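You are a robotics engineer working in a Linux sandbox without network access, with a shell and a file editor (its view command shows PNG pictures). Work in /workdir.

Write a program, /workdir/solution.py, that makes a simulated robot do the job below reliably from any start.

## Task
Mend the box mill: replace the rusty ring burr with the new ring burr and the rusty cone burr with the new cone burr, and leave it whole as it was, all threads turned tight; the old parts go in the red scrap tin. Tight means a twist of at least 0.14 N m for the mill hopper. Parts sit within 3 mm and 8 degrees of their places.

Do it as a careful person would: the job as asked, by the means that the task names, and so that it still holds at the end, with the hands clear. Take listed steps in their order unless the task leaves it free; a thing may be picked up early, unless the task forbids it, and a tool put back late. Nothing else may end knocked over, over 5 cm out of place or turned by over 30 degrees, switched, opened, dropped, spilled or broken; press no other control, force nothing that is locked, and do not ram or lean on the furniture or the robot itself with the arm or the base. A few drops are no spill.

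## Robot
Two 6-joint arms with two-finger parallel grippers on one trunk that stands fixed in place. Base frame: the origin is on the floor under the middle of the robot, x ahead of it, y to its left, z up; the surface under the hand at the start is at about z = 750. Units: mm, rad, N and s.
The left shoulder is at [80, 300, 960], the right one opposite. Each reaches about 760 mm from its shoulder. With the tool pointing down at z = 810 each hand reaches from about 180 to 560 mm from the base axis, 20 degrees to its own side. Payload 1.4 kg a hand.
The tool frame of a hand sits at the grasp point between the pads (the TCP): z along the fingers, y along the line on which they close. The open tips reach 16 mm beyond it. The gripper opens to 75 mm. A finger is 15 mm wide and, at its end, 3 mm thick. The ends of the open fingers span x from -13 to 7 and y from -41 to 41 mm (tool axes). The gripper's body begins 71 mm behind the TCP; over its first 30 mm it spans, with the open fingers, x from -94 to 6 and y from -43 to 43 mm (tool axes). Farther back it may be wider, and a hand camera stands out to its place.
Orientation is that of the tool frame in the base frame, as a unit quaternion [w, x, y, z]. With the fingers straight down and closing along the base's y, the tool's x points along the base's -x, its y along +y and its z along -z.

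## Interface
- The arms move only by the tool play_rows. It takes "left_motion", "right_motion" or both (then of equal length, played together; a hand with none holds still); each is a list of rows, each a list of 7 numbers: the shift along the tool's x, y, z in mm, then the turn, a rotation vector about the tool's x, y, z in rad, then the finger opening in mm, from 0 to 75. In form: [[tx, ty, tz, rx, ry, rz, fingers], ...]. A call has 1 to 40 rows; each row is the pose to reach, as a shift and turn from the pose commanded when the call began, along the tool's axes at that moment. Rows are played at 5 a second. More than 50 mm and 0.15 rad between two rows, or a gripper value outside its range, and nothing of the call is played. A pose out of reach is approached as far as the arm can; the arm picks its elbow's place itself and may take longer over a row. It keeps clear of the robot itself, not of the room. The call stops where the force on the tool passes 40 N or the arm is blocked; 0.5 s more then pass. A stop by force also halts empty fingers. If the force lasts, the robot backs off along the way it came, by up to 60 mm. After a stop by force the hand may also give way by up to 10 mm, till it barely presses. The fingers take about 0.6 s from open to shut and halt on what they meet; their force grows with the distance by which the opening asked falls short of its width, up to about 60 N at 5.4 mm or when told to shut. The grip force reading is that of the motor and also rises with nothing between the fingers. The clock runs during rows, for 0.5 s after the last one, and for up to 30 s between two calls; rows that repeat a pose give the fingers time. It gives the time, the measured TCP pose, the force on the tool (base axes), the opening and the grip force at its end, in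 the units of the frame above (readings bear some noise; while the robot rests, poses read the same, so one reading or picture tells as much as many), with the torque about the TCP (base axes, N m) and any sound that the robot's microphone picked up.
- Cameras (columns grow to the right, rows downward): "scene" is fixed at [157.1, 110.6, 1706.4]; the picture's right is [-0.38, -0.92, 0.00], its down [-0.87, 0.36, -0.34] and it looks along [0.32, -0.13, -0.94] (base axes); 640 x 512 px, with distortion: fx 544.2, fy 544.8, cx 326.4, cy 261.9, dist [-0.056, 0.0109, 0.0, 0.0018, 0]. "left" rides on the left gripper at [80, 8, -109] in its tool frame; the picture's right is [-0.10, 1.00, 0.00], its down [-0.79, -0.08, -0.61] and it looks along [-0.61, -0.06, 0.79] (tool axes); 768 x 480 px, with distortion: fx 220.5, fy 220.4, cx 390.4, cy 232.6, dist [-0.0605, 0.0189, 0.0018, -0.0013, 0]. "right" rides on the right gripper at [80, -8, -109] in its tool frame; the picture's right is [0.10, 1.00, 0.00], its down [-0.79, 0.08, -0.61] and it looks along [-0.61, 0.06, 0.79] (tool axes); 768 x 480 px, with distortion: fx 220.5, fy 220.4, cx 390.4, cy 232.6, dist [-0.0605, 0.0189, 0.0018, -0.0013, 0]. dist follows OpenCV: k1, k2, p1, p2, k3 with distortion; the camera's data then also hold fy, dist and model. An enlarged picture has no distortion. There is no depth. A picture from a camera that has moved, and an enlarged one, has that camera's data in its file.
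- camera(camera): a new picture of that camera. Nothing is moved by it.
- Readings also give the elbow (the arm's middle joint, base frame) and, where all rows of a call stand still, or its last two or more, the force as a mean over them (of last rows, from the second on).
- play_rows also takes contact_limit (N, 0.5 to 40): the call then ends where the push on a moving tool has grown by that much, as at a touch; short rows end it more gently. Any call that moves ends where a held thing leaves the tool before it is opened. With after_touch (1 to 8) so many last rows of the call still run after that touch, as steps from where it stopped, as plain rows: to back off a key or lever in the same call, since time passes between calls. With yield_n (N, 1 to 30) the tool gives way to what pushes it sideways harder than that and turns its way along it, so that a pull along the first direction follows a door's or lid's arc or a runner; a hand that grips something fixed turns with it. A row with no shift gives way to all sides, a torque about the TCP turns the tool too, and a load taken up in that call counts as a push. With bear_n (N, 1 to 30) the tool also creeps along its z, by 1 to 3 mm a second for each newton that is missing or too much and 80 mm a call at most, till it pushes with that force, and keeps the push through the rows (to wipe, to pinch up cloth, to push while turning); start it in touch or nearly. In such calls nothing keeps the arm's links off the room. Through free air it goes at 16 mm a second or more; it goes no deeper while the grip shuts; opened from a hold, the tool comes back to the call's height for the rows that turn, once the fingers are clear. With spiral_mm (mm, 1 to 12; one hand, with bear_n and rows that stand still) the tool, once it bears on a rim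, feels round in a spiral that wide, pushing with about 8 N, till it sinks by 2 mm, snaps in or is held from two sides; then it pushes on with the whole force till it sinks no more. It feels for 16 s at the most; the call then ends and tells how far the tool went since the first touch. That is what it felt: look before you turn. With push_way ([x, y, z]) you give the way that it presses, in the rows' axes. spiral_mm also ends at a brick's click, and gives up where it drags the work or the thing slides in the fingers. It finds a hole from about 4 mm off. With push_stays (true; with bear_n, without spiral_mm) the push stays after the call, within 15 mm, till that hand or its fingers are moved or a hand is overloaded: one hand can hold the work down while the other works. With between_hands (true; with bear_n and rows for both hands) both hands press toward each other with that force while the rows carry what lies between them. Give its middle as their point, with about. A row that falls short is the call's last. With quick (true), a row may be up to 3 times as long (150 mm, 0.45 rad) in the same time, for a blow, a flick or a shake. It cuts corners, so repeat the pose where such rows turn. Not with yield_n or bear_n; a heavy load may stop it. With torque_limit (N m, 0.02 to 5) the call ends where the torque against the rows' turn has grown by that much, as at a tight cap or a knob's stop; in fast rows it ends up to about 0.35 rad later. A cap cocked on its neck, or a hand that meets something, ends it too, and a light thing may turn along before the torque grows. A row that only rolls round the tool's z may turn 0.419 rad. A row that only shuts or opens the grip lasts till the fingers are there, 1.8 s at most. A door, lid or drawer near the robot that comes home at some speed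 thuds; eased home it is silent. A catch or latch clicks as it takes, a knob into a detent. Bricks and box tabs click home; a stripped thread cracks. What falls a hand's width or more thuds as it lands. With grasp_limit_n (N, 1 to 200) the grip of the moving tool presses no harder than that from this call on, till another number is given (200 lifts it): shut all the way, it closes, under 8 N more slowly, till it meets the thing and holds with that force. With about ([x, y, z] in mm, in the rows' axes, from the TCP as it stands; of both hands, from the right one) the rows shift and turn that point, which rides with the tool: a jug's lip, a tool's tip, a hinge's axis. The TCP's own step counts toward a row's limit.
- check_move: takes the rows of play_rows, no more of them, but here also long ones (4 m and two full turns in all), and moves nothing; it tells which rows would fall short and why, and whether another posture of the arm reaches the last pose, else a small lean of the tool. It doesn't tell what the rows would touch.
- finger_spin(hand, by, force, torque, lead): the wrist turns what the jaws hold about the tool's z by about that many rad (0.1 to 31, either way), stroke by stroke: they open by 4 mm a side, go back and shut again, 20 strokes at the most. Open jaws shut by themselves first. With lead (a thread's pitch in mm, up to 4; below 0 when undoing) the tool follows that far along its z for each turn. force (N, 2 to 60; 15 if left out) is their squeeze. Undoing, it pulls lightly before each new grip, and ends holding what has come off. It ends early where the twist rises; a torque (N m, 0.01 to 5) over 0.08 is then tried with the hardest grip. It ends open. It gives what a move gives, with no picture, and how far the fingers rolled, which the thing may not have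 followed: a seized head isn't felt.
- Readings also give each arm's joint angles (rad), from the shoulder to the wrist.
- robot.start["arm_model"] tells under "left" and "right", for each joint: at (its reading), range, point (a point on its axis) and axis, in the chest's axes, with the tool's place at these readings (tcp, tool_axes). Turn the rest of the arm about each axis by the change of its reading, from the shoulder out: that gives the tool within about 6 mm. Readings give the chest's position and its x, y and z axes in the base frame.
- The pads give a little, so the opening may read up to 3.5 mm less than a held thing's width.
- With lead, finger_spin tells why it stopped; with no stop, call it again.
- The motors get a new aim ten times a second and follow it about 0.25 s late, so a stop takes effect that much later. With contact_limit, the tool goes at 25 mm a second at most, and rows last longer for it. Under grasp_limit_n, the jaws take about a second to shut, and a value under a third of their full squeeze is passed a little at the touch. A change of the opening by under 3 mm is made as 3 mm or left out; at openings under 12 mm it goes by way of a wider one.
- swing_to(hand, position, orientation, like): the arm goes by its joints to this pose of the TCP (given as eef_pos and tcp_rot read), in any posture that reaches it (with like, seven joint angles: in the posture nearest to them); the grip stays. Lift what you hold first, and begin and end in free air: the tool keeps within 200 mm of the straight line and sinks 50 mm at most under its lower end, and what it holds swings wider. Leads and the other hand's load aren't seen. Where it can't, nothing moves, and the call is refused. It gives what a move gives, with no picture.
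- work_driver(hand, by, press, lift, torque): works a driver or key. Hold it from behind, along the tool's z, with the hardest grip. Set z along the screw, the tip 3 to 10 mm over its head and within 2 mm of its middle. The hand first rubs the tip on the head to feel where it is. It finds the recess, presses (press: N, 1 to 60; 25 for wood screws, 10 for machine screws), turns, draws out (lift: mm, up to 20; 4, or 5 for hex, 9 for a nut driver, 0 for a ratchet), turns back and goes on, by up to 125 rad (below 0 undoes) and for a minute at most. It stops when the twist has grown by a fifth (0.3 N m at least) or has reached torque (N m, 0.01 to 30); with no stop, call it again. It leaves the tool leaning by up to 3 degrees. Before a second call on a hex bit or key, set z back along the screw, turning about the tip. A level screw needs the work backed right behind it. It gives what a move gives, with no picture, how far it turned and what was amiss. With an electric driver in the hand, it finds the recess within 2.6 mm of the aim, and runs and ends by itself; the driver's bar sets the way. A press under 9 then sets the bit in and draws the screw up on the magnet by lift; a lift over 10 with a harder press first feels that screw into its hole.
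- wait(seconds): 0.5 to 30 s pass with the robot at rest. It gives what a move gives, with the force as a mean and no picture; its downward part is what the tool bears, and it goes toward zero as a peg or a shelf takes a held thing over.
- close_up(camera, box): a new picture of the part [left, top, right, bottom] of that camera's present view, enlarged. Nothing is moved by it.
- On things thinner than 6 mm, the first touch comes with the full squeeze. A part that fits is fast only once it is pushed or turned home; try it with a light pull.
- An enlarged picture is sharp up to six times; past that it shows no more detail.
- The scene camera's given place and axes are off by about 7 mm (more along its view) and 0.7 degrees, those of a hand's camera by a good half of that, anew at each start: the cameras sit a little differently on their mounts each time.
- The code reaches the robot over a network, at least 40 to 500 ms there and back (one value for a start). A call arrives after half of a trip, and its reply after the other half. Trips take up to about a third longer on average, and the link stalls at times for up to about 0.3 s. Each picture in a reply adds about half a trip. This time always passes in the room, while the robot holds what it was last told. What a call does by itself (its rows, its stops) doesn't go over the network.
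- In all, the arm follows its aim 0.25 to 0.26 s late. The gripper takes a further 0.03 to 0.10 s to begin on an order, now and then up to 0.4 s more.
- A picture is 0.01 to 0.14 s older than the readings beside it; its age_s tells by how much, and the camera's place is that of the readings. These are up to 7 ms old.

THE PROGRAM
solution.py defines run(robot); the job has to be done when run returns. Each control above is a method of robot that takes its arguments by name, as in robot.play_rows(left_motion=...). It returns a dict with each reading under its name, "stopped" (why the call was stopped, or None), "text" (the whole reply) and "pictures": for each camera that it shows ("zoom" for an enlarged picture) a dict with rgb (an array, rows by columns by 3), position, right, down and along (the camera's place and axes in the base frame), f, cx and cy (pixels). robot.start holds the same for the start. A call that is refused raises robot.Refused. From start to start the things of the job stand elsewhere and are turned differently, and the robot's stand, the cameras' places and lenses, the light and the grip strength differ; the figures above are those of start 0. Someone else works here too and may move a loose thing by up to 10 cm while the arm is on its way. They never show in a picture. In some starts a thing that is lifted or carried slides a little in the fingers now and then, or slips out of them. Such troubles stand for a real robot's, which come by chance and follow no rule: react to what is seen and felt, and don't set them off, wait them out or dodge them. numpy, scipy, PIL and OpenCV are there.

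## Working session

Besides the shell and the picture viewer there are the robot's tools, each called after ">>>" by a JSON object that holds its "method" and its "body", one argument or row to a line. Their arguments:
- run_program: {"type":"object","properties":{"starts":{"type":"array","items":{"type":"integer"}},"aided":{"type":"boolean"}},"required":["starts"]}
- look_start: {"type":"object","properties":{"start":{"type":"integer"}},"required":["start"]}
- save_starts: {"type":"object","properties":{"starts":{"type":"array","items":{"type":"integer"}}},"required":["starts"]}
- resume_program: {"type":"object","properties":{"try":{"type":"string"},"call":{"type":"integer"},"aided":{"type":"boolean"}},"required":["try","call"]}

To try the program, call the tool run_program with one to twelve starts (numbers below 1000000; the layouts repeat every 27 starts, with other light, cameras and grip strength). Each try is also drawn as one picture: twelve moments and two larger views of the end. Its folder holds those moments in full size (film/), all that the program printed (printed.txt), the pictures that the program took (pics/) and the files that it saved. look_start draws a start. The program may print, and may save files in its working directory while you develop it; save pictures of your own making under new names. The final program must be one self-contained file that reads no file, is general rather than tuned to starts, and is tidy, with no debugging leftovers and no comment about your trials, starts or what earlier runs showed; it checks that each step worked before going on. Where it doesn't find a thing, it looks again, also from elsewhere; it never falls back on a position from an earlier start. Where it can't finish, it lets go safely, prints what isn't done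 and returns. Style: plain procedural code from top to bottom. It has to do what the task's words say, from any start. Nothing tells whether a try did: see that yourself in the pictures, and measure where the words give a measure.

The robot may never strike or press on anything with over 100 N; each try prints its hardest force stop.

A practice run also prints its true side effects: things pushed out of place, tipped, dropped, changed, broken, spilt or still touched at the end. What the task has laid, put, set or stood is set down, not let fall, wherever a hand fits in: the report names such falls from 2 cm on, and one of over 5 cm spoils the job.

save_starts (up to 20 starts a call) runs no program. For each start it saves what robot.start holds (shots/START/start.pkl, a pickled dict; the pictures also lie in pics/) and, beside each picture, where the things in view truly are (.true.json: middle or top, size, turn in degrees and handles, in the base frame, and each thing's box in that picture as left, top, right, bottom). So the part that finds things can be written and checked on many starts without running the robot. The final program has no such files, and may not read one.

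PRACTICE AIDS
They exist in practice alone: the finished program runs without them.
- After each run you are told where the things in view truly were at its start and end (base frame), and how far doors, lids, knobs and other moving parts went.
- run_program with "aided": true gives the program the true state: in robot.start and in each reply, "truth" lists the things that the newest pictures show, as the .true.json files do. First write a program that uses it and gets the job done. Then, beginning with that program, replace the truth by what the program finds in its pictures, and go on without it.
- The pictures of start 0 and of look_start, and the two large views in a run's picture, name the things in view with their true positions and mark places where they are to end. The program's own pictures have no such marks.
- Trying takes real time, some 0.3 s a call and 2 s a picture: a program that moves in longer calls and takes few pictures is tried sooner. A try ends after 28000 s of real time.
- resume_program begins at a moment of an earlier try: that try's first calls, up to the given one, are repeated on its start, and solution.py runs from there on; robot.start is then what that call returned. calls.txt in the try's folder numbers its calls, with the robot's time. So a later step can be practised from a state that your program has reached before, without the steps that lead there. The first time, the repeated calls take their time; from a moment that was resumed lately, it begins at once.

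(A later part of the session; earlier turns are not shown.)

```bash
cd /workdir; sed -n 1,760p solution.py
```

```text
"""Mend the box mill: take it apart, change both burrs and build it up again.

Things are found by drawing models of their edges onto the hand cameras' pictures.  The same fits, from several
sides, tell by how much the arms' joints read wrong.  Each step of JOB measures its own result; if that is amiss,
it raises Trouble, whatever has gone missing is searched for, and the step is tried again.
Units are mm, rad and N.  A pose is a pair (rotation matrix, position).
"""
from contextlib import suppress

import cv2
import numpy as np
from scipy.spatial.transform import Rotation

X, Y, Z = np.eye(3)
DEG = np.pi / 180
IDENTITY = (np.eye(3), np.zeros(3))
TABLE = 750.0
SIDE = {'left': 1, 'right': -1}
S = {}  # the robot, its newest readings and all that has been measured


class Trouble(Exception):
    """A step did not work out."""


# ---------------------------------------------------------------- geometry

def unit(v):
    return v / (np.linalg.norm(v, axis=-1, keepdims=True) + 1e-12)


def norm(v):
    return float(np.linalg.norm(v))


def rot(v):
    return cv2.Rodrigues(np.asarray(v, float))[0]


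def rotvec(R):
    return Rotation.from_matrix(R).as_rotvec()


def wrap(angle, period=2 * np.pi):
    return (angle + period / 2) % period - period / 2


def heading(v):
    return float(np.arctan2(v[1], v[0]))


def level(angle):
    return np.array([np.cos(angle), np.sin(angle), 0.0])


def lean(pose):
    return float(np.arccos(np.clip(pose[0][2, 2], -1, 1)))


def chain(a, b):
    return a[0] @ b[0], a[0] @ b[1] + a[1]


def inverse(a):
    return a[0].T, -a[0].T @ a[1]


def apply(a, points):
    return np.asarray(points, float) @ a[0].T + a[1]


def shifted(a, v):
    return a[0], a[1] + v


def turned(a, R, pivot):
    return R @ a[0], pivot + R @ (a[1] - pivot)


def gap(a, b):
    """Shift and rotation vector that lead from pose a to pose b."""
    return np.r_[b[1] - a[1], rotvec(b[0] @ a[0].T)]


def nudged(a, step):
    return rot(step[3:]) @ a[0], a[1] + step[:3]


def line(a, b, mm=25.0, rad=0.1):
    step = gap(a, b)
    n = int(max(1, np.ceil(norm(step[:3]) / mm), np.ceil(norm(step[3:]) / rad)))
    return [nudged(a, step * i / n) for i in range(1, n + 1)]


# ---------------------------------------------------------------- convex solids

def block(xs, ys, zs):
    return np.array([[xs[i], ys[j], z] for z in zs for i, j in ((0, 0), (1, 0), (1, 1), (0, 1))], float)


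def drum(r0, z0, r1, z1, x=0.0):
    return np.array([1.02 * r * level(k * 30 * DEG) + [x, 0, z] for r, z in ((r0, z0), (r1, z1)) for k in range(12)])


def faces(lumps):
    """Fourteen planes for each lump; a lump's corners go round its bottom, then round its top."""
    solids = []
    for corners in lumps:
        low, high = np.split(corners, 2)
        normals = unit(np.cross(np.roll(low, -1, axis=0) - low, high - low))
        normals *= np.sign(((low - corners.mean(0)) * normals).sum(1))[:, None]
        planes = np.vstack([np.c_[normals, -(normals * low).sum(1)], [*-Z, low[0, 2]], [*Z, -high[0, 2]]])
        solids.append(np.resize(planes, (14, 4)))
    return np.array(solids)


def placed(solids, pose, margin=0.0):
    normals = solids[..., :3] @ pose[0].T
    return np.dstack([normals, solids[..., 3] - normals @ pose[1] - margin])


def distances(solids, points):
    """How far each point is from each solid, at least; below zero it is inside."""
    return (solids[..., :3] @ points.T + solids[..., 3:]).max(1)


def hidden(points, eye, solids):
    """Which points the solids hide from the eye."""
    start = solids[..., :3] @ points.T + solids[..., 3:]
    rate = (solids[..., :3] @ eye + solids[..., 3])[..., None] - start + 1e-9
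    t = -start / rate
    return (np.where(rate < 0, t, 0).max(1) < np.where(rate > 0, t, 1).min(1).clip(max=1)).any(0)


# ---------------------------------------------------------------- the arms

DOWN = np.diag([-1.0, 1.0, -1.0])
WRIST = np.array([44.0, 0.0, 166.3])
SHOULDER = {hand: np.array([60.0, 300 * side, 960]) for hand, side in SIDE.items()}
LIMITS = np.array([[-2.58, -1.53, 0.45, -1.535, 0.04, -2.058], [2.58, 2.05, 3.05, 1.535, 3.10, 2.058]])


def linkage(hand, q):
    """The places of shoulder, elbow, forearm's end and wrist, and the axes there."""
    R = rot(-SIDE[hand] * q[0] * Z)
    points = [SHOULDER[hand] + 20 * R[:, 0]]
    for angle, link in ((q[1], (0, 0, 264)), (q[2] - np.pi / 2, (245, 0, 60)), (q[3] - np.pi / 2, (0, 0, -74))):
        R = R @ rot(angle * Y)
        points.append(points[-1] + R @ link)
    return points, R


def forward(hand, q):
    points, R = linkage(hand, q)
    R = R @ rot(SIDE[hand] * (q[4] - np.pi / 2) * X) @ rot(SIDE[hand] * q[5] * Z) @ DOWN
    return R, points[-1] + R @ WRIST


def joints_for(hand, pose):
    """The joint readings at which the tool truly has this pose, or these poses; NaN out of reach."""
    x, y, z = np.moveaxis(pose[1] - pose[0] @ WRIST - SHOULDER[hand], -1, 0)
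    M, swing = np.moveaxis(pose[0] @ DOWN, (-2, -1), (0, 1)), np.arctan2(y, x)
    aside = [np.cos(swing) * M[1, k] - np.sin(swing) * M[0, k] for k in range(3)]
    pitch = np.arctan2(np.cos(swing) * M[0, 2] + np.sin(swing) * M[1, 2], M[2, 2])
    out, up, fore = np.hypot(x, y) - 20 + 74 * np.sin(pitch), z + 74 * np.cos(pitch), np.hypot(245, 60)
    c = (out ** 2 + up ** 2 - 264 ** 2 - fore ** 2) / (2 * 264 * fore)
    bend = np.arccos(np.where(abs(c) < 1, c, np.nan))
    shoulder = np.arctan2(out, up) - np.arctan2(fore * np.sin(bend), 264 + fore * c)
    elbow, side = bend + np.arctan2(60, 245), SIDE[hand]
    q = [-side * swing, shoulder, elbow, pitch - shoulder - elbow + np.pi,
         np.pi / 2 - side * np.arcsin(np.clip(aside[2], -1, 1)), side * np.arctan2(aside[0], aside[1])]
    return np.stack(q, axis=-1) - S['offsets'][hand]


def slack(q):
    """How far the tightest joint is from its end."""
    return np.nan_to_num(np.minimum(q - LIMITS[0], LIMITS[1] - q).min(-1), nan=-1)


def strain(hand, pose):
    """How awkwardly the arm stands in this pose, or these poses; infinite if it can't get there."""
    q = joints_for(hand, pose)
    tilt = np.arccos(np.clip(-pose[0][..., 2, 2], -1, 1))
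    cost = (0.1 / np.maximum(slack(q), 0.06)) ** 2 + 0.15 * q[..., 5] ** 2 + (tilt - 0.15) ** 2
    return np.where(slack(q) > 0.06, cost, np.inf)


def bearing(hand, point):
    return heading(point - SHOULDER[hand])


def span(hand, points):
    return np.linalg.norm((points - SHOULDER[hand])[..., :2], axis=-1)


def pointing(yaw, tilt):
    """Fingers down, the camera behind them as seen along yaw, then tilted forward by tilt."""
    return rot(yaw * Z) @ rot(-tilt * Y) @ DOWN


def reading(hand, name):
    return np.array(S['now'][hand + '_' + name], float)


def joints(hand):
    return np.delete(reading(hand, 'joint angles'), 2)


def opening(hand):
    return float(reading(hand, 'grip_width'))


def tool(hand):
    """Where the tool truly is, as far as its joints' offsets are known."""
    q = joints(hand)
    return shifted(forward(hand, q + S['offsets'][hand]), reading(hand, 'eef_pos') - forward(hand, q)[1])


def act(control, **arguments):
    try:
        reply = getattr(S['robot'], control)(**arguments)
    except S['robot'].Refused as refusal:
        raise Trouble('the robot refused a move (%s)' % refusal)
    if 'left_eef_pos' in reply:
        S['now'] = reply
    S['heard'] += str(reply.get('heard') or '')
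    return reply


def play(hand, moves, **options):
    """Play these shifts and turns, and keep track of what the hand holds."""
    rows = [[*map(float, move), S['fingers'][hand]] for move in moves]
    reply = act('play_rows', **{hand + '_motion': rows}, **options)
    if hand in S['held']:
        name, grip = S['held'][hand]
        S['poses'][name] = chain(tool(hand), grip)
        if opening(hand) < model(name)['width'] - 4:
            del S['held'][hand]
            S['unsure'].add(name)
            raise Trouble('the %s slipped from the fingers' % name)
    if reply['stopped'] and not options:
        raise Trouble('the %s arm was stopped (%s)' % (hand, reply['stopped']))
    return reply


def follow(hand, poses, **options):
    """Lead the tool through these poses; gives the reply of the last call."""
    for first in range(0, len(poses), 22):
        lead = [tool(hand)] + line(tool(hand), poses[first], 45, 0.14)
        path = [joints_for(hand, pose) for pose in lead + poses[first + 1:first + 22]]
        if np.isnan(path).any():
            raise Trouble('a pose is out of reach')
        here = inverse(forward(hand, path[0]))
        reply = play(hand, [gap(IDENTITY, chain(here, forward(hand, q))) for q in path[1:]], **options)
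        if reply['stopped']:
            break
    return reply


def glide(hand, pose, mm=25.0):
    follow(hand, line(tool(hand), pose, mm))


def settle(hand, pose, within=0.7):
    """The joints stick a little: ask again for most of what is missing."""
    for _ in range(3):
        miss = gap(tool(hand), pose)
        if norm(miss[:3] * [1, 1, 0.4]) < within and norm(miss[3:]) < DEG:
            break
        glide(hand, nudged(tool(hand), 0.8 * miss))


def set_fingers(hand, width, **options):
    S['fingers'][hand] = float(width)
    play(hand, np.zeros((2, 6)), **options)


def press(hand, force, rows, **options):
    """Bear straight down with this force."""
    return play(hand, np.zeros((rows, 6)), bear_n=force, push_way=(-tool(hand)[0][2]).tolist(), **options)


# ---------------------------------------------------------------- edge models

def segment(a, b, n):
    """Points along a straight edge, each with its tangent."""
    a, b = np.array(a, float), np.array(b, float)
    return np.c_[a + np.outer((np.arange(n) + 0.5) / n, b - a), np.tile(unit(b - a), (n, 1))]


def circle(r, z, n, x=0.0):
    a = 2 * np.pi * (np.arange(n) + 0.5) / n
    return np.c_[x + r * np.cos(a), r * np.sin(a), np.full(n, z), -np.sin(a), np.cos(a), np.zeros(n)]


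def flanks(r0, z0, r1, z1, n, eye, x=0.0):
    """The two outlines of an upright cylinder or cone."""
    foot = x * X
    ratio = (r0 + (r1 - r0) * (eye[2] - z0) / (z1 - z0)) / (norm((eye - foot)[:2]) + 1e-9)
    if abs(ratio) > 0.97:
        return np.zeros((0, 6))
    ways = [level(heading(eye - foot) + s * np.arccos(ratio)) for s in (1, -1)]
    return np.vstack([segment(foot + r0 * u + z0 * Z, foot + r1 * u + z1 * Z, n) for u in ways])


def fillet(r, z, radius, n, eye, x=0.0):
    """The outline of a cylinder's rounded top edge."""
    edge = circle(r - radius, z - radius, n, x)
    across = unit(np.cross(edge[:, 3:], eye - edge[:, :3]))
    across *= np.sign((across[:, :2] * (edge[:, :2] - [x, 0])).sum(1))[:, None]
    edge[:, :3] += radius * across
    return edge[across[:, 2] > 0]


def slab(length, width, low, high, radius, corner, eye):
    """The outline of a flat box with rounded edges."""
    edges = []
    for k in range(4):
        u, v = level(k * np.pi / 2), level((k + 1) * np.pi / 2)
        out, along = (width / 2, length / 2) if k % 2 else (length / 2, width / 2)
        near = eye @ u > out
        core = (out - radius) * u + (low + radius if near else high - radius) * Z
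        edge = segment(core - (along - corner) * v, core + (along - corner) * v, 24)
        across = unit(np.cross(v, core - eye))
        edge[:, :3] += radius * across * np.sign(across @ (u - Z if near else u + Z))
        edges.append(edge)
    return np.vstack(edges)


def facing(edge, eye):
    """That side of a circle round the z axis which faces the eye."""
    return edge[((eye[:2] - edge[:, :2]) * edge[:, :2]).sum(1) > 0]


def through(edge, eye, r, z):
    """The points that the eye sees through a round hole at height z."""
    crossing = edge[:, :3] + (eye - edge[:, :3]) * ((z - edge[:, 2]) / (eye[2] - edge[:, 2]))[:, None]
    return edge[np.hypot(crossing[:, 0], crossing[:, 1]) < r - 0.5]


def in_sight(edges, eye, solids):
    edges = np.vstack(edges)
    return edges[~hidden(edges[:, :3], eye, solids)]


# ---------------------------------------------------------------- the things' shapes

def ring_edges(eye):
    top, mouth, foot, throat = circle(20.75, 20, 60), circle(16.55, 20, 60), circle(20.75, 1.2, 30), circle(13.6, 0, 30)
    sides = flanks(20.75, 3, 20.75, 18, 5, eye)
    if eye[2] > 22:
        return np.vstack([top, mouth, facing(foot, eye), through(throat, eye, 16.55, 20), sides])
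    if eye[2] < -2:
        return np.vstack([facing(top, eye), circle(19.6, 0, 60), circle(14.2, 0, 60), sides])
    return np.vstack([facing(top, eye), facing(foot, eye), sides])


def cone_edges(eye):
    top, foot = circle(7.85, 34, 40), circle(11.6, 0, 20)
    sides = [flanks(7.85, 20, 7.85, 33, 6, eye), flanks(12, 1, 8.7, 16, 6, eye)]
    if eye[2] > 36:
        return np.vstack([top, circle(3.33, 34, 20), facing(foot, eye), *sides])
    if eye[2] < -2:
        return np.vstack([facing(top, eye), circle(11.6, 0, 40), circle(3.33, 0, 20), *sides])
    return np.vstack([facing(top, eye), facing(foot, eye), *sides])


def hopper_edges(eye):
    top, foot, sides = circle(29, 50, 60), circle(29, 0, 40), flanks(29, 3, 29, 47, 12, eye)
    if eye[2] > 52:
        hub = [circle(7.9, 50, 30), circle(3.6, 50, 16)]
        return np.vstack([top, circle(25.8, 50, 60), *hub, facing(foot, eye), sides])
    if eye[2] < -2:  # the hub counts even where the wall hides it, or an upright hopper would fit as well
        return np.vstack([facing(top, eye), circle(29, 0, 60), circle(25.8, 0, 60), circle(7.9, 42, 22), sides])
    return np.vstack([facing(top, eye), facing(foot, eye), sides])


CRANK_CORE = faces([drum(8.8, 1, 8.8, 17), block((0, 74), (-4.3, 4.3), (0.8, 3)), drum(9.3, 8, 9.3, 26, 67)])
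MILL_CORE = faces([block((-49.3, 49.3), (-49.3, 49.3), (76.5, 78.2)), block((-46, 46), (-46, 46), (8, 74)),
                   drum(2.5, 86, 2.5, 149), drum(27.9, 85, 27.9, 134.7)])


def crank_edges(eye):
    foot = circle(9.9, 0, 24)
    edges = [fillet(9.9, 19.6, 2.4, 40, eye), flanks(9.9, 4, 9.9, 17, 10, eye),
             foot if eye[2] < 0 else facing(foot, eye),
             fillet(10.85, 29.9, 5.1, 30, eye, 67), flanks(10.85, 13, 10.85, 24, 8, eye, 67)]
    for y in (4.85, -4.85):
        z = 0.4 if (eye[1] / y > 1) == (eye[2] > 2) else 3.4
        edges.append(segment([13, y, z], [57, y, z], 24))
    return in_sight(edges, eye, CRANK_CORE)


def mill_edges(eye):
    """The box; with the hopper while that is screwed down, else with the seat and the spindle,
    unless a lost part may hide them."""
    edges = [slab(102.1, 102.1, 75.05, 79.65, 1.5, 4, eye), slab(108, 108, 2.95, 13.05, 1.5, 7, eye)]
    if S['thread'] == 0:
        edges += [circle(29, 135, 60), circle(25.76, 135, 60), flanks(29, 88, 29, 132, 12, eye)]
        return in_sight(edges, eye, MILL_CORE)
    if S['unsure'] <= set(BIG):
        edges += [circle(25.3, 93.3, 60), circle(21.05, 93.3, 60)]
        edges += [flanks(2.97, 105, 2.97, 149, 14, eye), circle(1.8, 151.4, 8)]
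    parts = [placed(model(name)['solids'], in_mill(S['poses'][name]), -0.7) for name in riders('mill')]
< truncated lines 405-449 >
..., size=85, sure=0.58, top=(51, 51, 80), period=90),
    'tin': thing(tin_edges, [block((-75, 75), (-60, 60), (0, 4))]
                 + [block((s * 69, s * 75), (-60, 60), (0, 28)) for s in (1, -1)]
                 + [block((-75, 75), (s * 54, s * 60), (0, 28)) for s in (1, -1)],
                 (0, 0, 14), size=90, sure=0.68, top=(69, 54, 4), period=180),
    'board': thing(board_edges, [block((-70, 70), (-45, 45), (0, 16))],
                   (0, 0, 8), size=85, sure=0.6, top=(70, 45, 16), period=180),
    'leaflet': thing(leaflet_edges, [np.vstack([block((-10, 200), (-220, 220), [0]),
                                                block((128, 150), (-220, 220), [275])])], (67, 0, 132), sure=0.65),
    'ring': thing(ring_edges, [drum(20.75, 0, 20.75, 20)], (0, 0, 10), size=26, sure=0.45,
                  home=85, mouth=93.3, width=40.2, gape=62, holds=((17.5, 10), (13, 10)), tilts=(0, 90, 180)),
    'cone': thing(cone_edges, [drum(11.6, 0, 8.5, 18), drum(7.85, 18, 7.85, 34)], (0, 0, 17), size=22, sure=0.38,
                  home=85, mouth=151.4, width=13.6, gape=36, holds=((30, 10), (27, 14.5)), tilts=(0, 96.3, 180)),
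    'hopper': thing(hopper_edges, [drum(29, 0, 29, 50)], (0, 0, 25), size=42, sure=0.5,
                    home=89, mouth=111, width=55.8, gape=75, holds=((29, 10),), tilts=(0, 90, 180)),
    'crank': thing(crank_edges, [drum(9.9, 0, 9.9, 20), block((20, 75), (-5, 5), (0, 4)), drum(11, 4, 11, 30, 67)],
                   (30, 0, 10), size=50, sure=0.55,
                   home=141, mouth=151.4, width=18.3, gape=40, holds=((11.5, 10), (15.5, 10)), tilts=(0, 90))}
BIG = ('mill', 'tin', 'board')
THREAD, PITCH = 4 * np.pi, 2.0  # the hopper's thread: its length as an angle, and its rise in one turn


def model(name):
    return MODELS[name.split()[-1]]


# ---------------------------------------------------------------- fitting models to pictures

def contrast(rgb):
    """Brightness and warmth, evened out for the light; colour counts most, since glints have none."""
    img = cv2.GaussianBlur(rgb.astype(np.float32), (0, 0), 0.8)
    light = cv2.GaussianBlur(img.mean(2), (0, 0), 6)[..., None]
    return np.dstack([0.6 * img.mean(2), 1.5 * (img[..., 0] - img[..., 2])]) * (110 / (light + 30))


def as_picture(data):
    """A picture with its camera's pose (columns right, down, along) and a copy for finding edges."""
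    axes = np.array([data['right'], data['down'], data['along']], float).T
    pic = {key: data[key] for key in ('rgb', 'f', 'cx', 'cy')}
    pic.update(pose=(Rotation.from_matrix(axes).as_matrix(), np.array(data['position'], float)),
               fy=data.get('fy', data['f']), dist=data.get('dist'), img=contrast(data['rgb']))
    return pic


def project(pic, points):
    c = apply(inverse(pic['pose']), np.atleast_2d(points))
    x, y = (c[:, :2] / c[:, 2:].clip(min=1)).T
    if pic['dist'] is not None:
        k1, k2, p1, p2, k3 = pic['dist']
        r2 = (x * x + y * y).clip(max=6)
        g = 1 + k1 * r2 + k2 * r2 ** 2 + k3 * r2 ** 3
        x, y = x * g + 2 * p1 * x * y + p2 * (r2 + 2 * x * x), y * g + p1 * (r2 + 2 * y * y) + 2 * p2 * x * y
    return np.c_[pic['cx'] + pic['f'] * x, pic['cy'] + pic['fy'] * y]


def px_per_mm(pic, point):
    return pic['f'] / max(30.0, (point - pic['pose'][1]) @ pic['pose'][0][:, 2])


def seen(pic, points):
    """Which points lie within the picture and aren't hidden."""
    uv = project(pic, points)
    ok = ((uv > 4) & (uv < np.array(pic['rgb'].shape[1::-1]) - 5)).all(1)
    return ok & ~hidden(points, pic['pose'][1], pic['blockers'])


def outline(pic, shape, pose):
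    """The model's visible edge points, their pixels and the normals there."""
    edges = shape(apply(inverse(pose), pic['pose'][1]))
    edges = edges[seen(pic, apply(pose, edges[:, :3]))]
    points = apply(pose, edges[:, :3])
    uv = project(pic, points)
    along = unit(project(pic, points + 0.1 * edges[:, 3:] @ pose[0].T) - uv)
    return points, uv, np.c_[-along[:, 1], along[:, 0]]


def in_view(pic, shape, pose):
    """The share of a model's edges that this picture is able to show."""
    return seen(pic, apply(pose, shape(apply(inverse(pose), pic['pose'][1]))[:, :3])).mean()


def sample(img, uv):
    uv = uv.astype(np.float32)
    return cv2.remap(img, uv[..., 0], uv[..., 1], cv2.INTER_LINEAR, borderMode=cv2.BORDER_REPLICATE)


def nearest_edges(pic, uv, normals, width, window):
    """For each point, the way along its normal to the likeliest edge, and how clear that edge is."""
    reach = int(max(2.5 * width, window)) + 3
    steps = np.arange(-reach, reach + 1.0)
    rays = uv[:, None] + normals[:, None] * steps[:, None]
    along = np.c_[-normals[:, 1], normals[:, 0]][:, None]
    profile = sum(sample(pic['img'], rays + k * along) for k in (-4, -2, 0, 2, 4)) / 5
    slope = np.linalg.norm(profile[:, 2:] - profile[:, :-2], axis=2) / 2
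    left, mid, right = slope[:, :-2], slope[:, 1:-1], slope[:, 2:]
    peaks = ((mid > left) & (mid >= right)) * mid
    k = (peaks * np.exp(-0.5 * (steps[2:-2] / width) ** 2)).argmax(1)
    i = np.arange(len(k))
    a, b, c = left[i, k], mid[i, k], right[i, k]
    way = steps[2:-2][k] + (0.5 * (a - c) / np.minimum(a - 2 * b + c, -1e-6)).clip(-0.5, 0.5)
    return way, np.sqrt(peaks[i, k] / (mid.max(1) + 1e-3)) * b ** 2 / (b ** 2 + 9)


def stiffness(shift, turn, axes=np.eye(3)):
    """Inverse covariance of a pose with these spreads: mm along the base's axes, degrees about the given ones."""
    out = np.zeros((6, 6))
    out[:3, :3] = np.eye(3) / np.square(shift)
    out[3:, 3:] = axes / np.square(np.array(turn) * DEG) @ axes.T
    return out


def fit(pics, shape, guess, spreads, widths):
    """Draw the model onto the pictures' edges, looking ever less widely for them.
    Gives the share of the model's visible edges that the pictures bear out, and the pose."""
    pose, prior = guess, stiffness(*spreads, guess[0])
    for width in widths:
        found = []
        for pic in pics:
            points, uv, normals = outline(pic, shape, pose)
            if len(points) < 5:
                continue
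            scale = px_per_mm(pic, points.mean(0))
            spread = max(1.3, width * scale)
            push = np.array([((project(pic, points + 0.01 * e) - uv) * normals).sum(1) for e in (X, Y, Z)]).T * 100
            way, weight = nearest_edges(pic, uv, normals, spread, 2.5 * scale)
            found.append((np.c_[push, np.cross(points - pose[1], push)] / spread, way / spread, weight))
        if not found:
            return 0.0, guess
        rows, ways, weights = map(np.concatenate, zip(*found))
        step, pull = np.zeros(6), prior @ gap(pose, guess)
        for _ in range(5):
            miss = 2.5 * (ways - rows @ step)
            trusted = rows.T * weights / (1 + miss ** 2)
            step = np.linalg.solve(trusted @ rows + prior, trusted @ ways + pull)
        pose = nudged(pose, step)
    return float((weights / (1 + (miss / 2) ** 4)).sum() / max(len(miss), 30)), pose


def all_round(pic, shape, pose):
    """The share of the model's edges that the picture bears out, among those of the direction where it is least."""
    points, uv, normals = outline(pic, shape, pose)
    if len(points) < 10:
        return 0.0
    scale = px_per_mm(pic, pose[1])
    spread = max(1.3, 0.2 * scale)
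    way, weight = nearest_edges(pic, uv, normals, spread, 2.5 * scale)
    crowd = np.exp(-((uv[:, None] - uv) ** 2).sum(2) / (2 * scale) ** 2).sum(1)
    lengths = np.array([normals @ level(k * np.pi / 8)[:2] for k in range(8)]) ** 8 / crowd
    return float((lengths @ (weight / (1 + (1.25 * way / spread) ** 4)) / (lengths.sum(1) + 1e-6)).min())


def slopes(img, scale):
    small = cv2.resize(img, None, fx=scale, fy=scale, interpolation=cv2.INTER_AREA)
    return cv2.Sobel(small, -1, 1, 0) / 8, cv2.Sobel(small, -1, 0, 1) / 8


def speckle(pic, points, grain, blur):
    """How much the picture's edges run in all directions about these points, seen in pixels of so many mm."""
    scale = min(1.0, 1 / (grain * px_per_mm(pic, points.mean(0))))
    gx, gy = slopes(pic['img'], scale)
    weight = 1 / (np.sqrt((gx ** 2 + gy ** 2).sum(2)) + 8) ** 2
    a, b, c = (cv2.GaussianBlur((u * v).sum(2) * weight, (0, 0), blur) for u, v in ((gx, gx), (gx, gy), (gy, gy)))
    least = ((a + c) / 2 - np.hypot((a - c) / 2, b)).clip(min=0)
    return sample(np.sqrt(least), project(pic, points)[None] * scale)[0]


def edge_maps(img, scale, border):
    """For twelve directions, how much each pixel of the shrunken picture looks like such an edge."""
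    gx, gy = slopes(img, scale)
    full = np.sqrt((gx ** 2 + gy ** 2).sum(2))
    maps = []
    for k in range(12):
        part = np.linalg.norm(gx * np.cos(k * 15 * DEG) + gy * np.sin(k * 15 * DEG), axis=2)
        score = (part / (full + 1e-3)) ** 6 * full / (full + 6)
        maps.append(np.pad(cv2.GaussianBlur(score.astype(np.float32), (0, 0), 0.7), border))
    return maps


def seek(pics, shape, poses, reach, grain, plane=np.eye(3)):
    """Slide each pose by up to reach along the plane's first two axes; gives (score, pose), the best first."""
    middle = np.mean([pose[1] for pose in poses], axis=0)
    steps = np.linspace(-reach, reach, 2 * int(reach / grain) + 3)
    shifts = np.dstack(np.meshgrid(steps, steps)).reshape(-1, 2) @ plane[:, :2].T
    votes, counts = np.zeros((len(poses), len(shifts))), np.zeros(len(poses))
    for pic in pics:
        scale = min(1.0, 1 / (grain * px_per_mm(pic, middle)))
        r = int(1.5 * reach * px_per_mm(pic, middle) * scale) + 2
        maps = edge_maps(pic['img'], scale, r + 1)
        for i, pose in enumerate(poses):
            points, uv, normals = outline(pic, shape, pose)
            if len(points) < 5:
                continue
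            total = np.zeros((2 * r + 1, 2 * r + 1), np.float32)
            kinds = np.rint(np.arctan2(normals[:, 1], normals[:, 0]) / (15 * DEG)).astype(int) % 12
            for (u, v), k in zip(np.rint((uv + 0.5) * scale + 0.5).astype(int), kinds):
                total += maps[k][v:v + 2 * r + 1, u:u + 2 * r + 1]
            moved = (project(pic, points.mean(0) + shifts) - project(pic, points.mean(0))) * scale
            votes[i] += sample(total, moved[None] + r)[0] * (abs(moved).max(1) <= r)
            counts[i] += len(points)
    scores = votes.max(1) / counts.clip(min=max(30, 0.5 * counts.max()))
    return [(scores[i], shifted(poses[i], shifts[votes[i].argmax()])) for i in np.argsort(-scores)]


def best(results):
    return max(results, key=lambda result: result[0])


def preferring(results):
    """The first of these (score, pose), unless another is clearly better."""
    return best(results) if best(results)[0] > results[0][0] + 0.05 else results[0]


def match(pic, shape, guesses, reach, grain, spreads, plane=np.eye(3)):
    """The best fit among the guesses, each slid by up to reach: score and pose."""
    widths = grain * np.array([2, 2, 1.4, 1, 0.7, 0.4, 0.3, 0.3])
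    likeliest = seek([pic], shape, guesses, reach, grain, plane)[:5]
    return best(fit([pic], shape, pose, spreads, widths) for _, pose in likeliest)


# ---------------------------------------------------------------- where things are

def middle(name, pose=None):
    return apply(pose or S['poses'][name], model(name)['middle'])


def underside(name):
    return apply(S['poses'][name], model(name)['corners'])[:, 2].min()


def holder(name):
    return next((hand for hand, (held, _) in S['held'].items() if held == name), None)


def outside(name, point):
    """How far the point is beyond the top of a big thing, seen from above."""
    return (abs(apply(inverse(S['poses'][name]), point)[:2]) - model(name)['top'][:2]).max()


def riders(name):
    """The parts that lie on or in this thing."""
    if name not in BIG or name not in S['poses']:
        return []
    return [part for part, pose in S['poses'].items()
            if part not in BIG and not holder(part) and outside(name, pose[1]) < 0]


def in_mill(pose):
    return chain(inverse(S['poses']['mill']), pose)


def on_spindle(pose):
    foot = in_mill(pose)[1]
    return norm(foot[:2]) < 30 and 80 < foot[2] < 155


def over_mill(pose):
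    return outside('mill', pose[1]) < 30 and pose[1][2] > TABLE + 80


def note(name, pose):
    """Take down where a thing has been seen; what lies on it or in it has gone along."""
    if name in BIG and name in S['poses']:
        old = S['poses'][name]
        turn = heading(pose[0][:, 0]) - heading(old[0][:, 0])
        pose = pose[0] @ rot((wrap(turn, model(name)['period'] * DEG) - turn) * Z), pose[1]
        for part in riders(name):
            S['poses'][part] = chain(pose, chain(inverse(old), S['poses'][part]))
    S['poses'][name] = pose
    S['unsure'].discard(name)


def solids_about(skip=(), margin=0.0):
    """The solids of all things at rest whose places are known."""
    return [placed(model(name)['solids'], pose, margin) for name, pose in S['poses'].items()
            if name not in skip and not holder(name) and (name in BIG or name not in S['unsure'])]


def levelled(pose):
    return rot(heading(pose[0][:, 0]) * Z), pose[1] * [1, 1, 0] + TABLE * Z


def resting(name, R, point):
    """The part turned by R, with its middle over the point and its lowest corner at that height."""
    return R, point - R @ model(name)['middle'] * [1, 1, 0] - (model(name)['corners'] @ R[2]).min() * Z


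def either_way_up(name, pose):
    """The pose; and its opposite, for the parts that look much the same upside down but don't fit that way."""
    if name not in ('new ring', 'hopper'):
        return [pose]
    ways = [pose, turned(pose, rot(np.pi * pose[0][:, 0]), middle(name, pose))]
    return [min(ways, key=lean)] if on_spindle((pose[0], middle(name, pose))) else ways


# ---------------------------------------------------------------- keeping clear

BODY = faces([block((-200, 178), (-478, 478), (815, 858))]
             + [drum(50, 850, 50, 1100) + [60, 300 * side, 0] for side in SIDE.values()])
TABLE_TOP = faces([block((-2000, 2000), (-2000, 2000), (0, TABLE))])
HOVER = 40  # the hand waits this far over its goal while it looks
ALOFT = 167  # with its foot at this height over the mill's, a part clears the spindle


def hand_balls(width):
    """The hand as balls (x, y, z, radius) in the tool frame; all but the fingertips have a margin."""
    balls = [(x, y, z, 17) for x in (-84, -57, -31, -4) for y in (-32, -11, 11, 32) for z in (-82, -94)]
    balls += [(-44, 0, -125, 36), (-44, 0, -160, 36)]
    balls += [(10, 0, -135, 12), (35, 0, -130, 12), (60, 0, -125, 12), (88, 0, -119, 27)]  # the camera on its bracket
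    for z, back, thick in ((14.5, -7.5, 3), (12.5, -9.7, 3), (9, -12, 3.6), (4, -15.5, 4.6), (-2, -19.6, 6),
                           (-10, -25, 8), (-20, -32, 12), (-33, -43, 18), (-48, -62, 24), (-62, -88, 28)):
        front = 5.5 if z > 14 else 7
        for x in np.linspace(back + thick / 2, front - thick / 2, 5):
```

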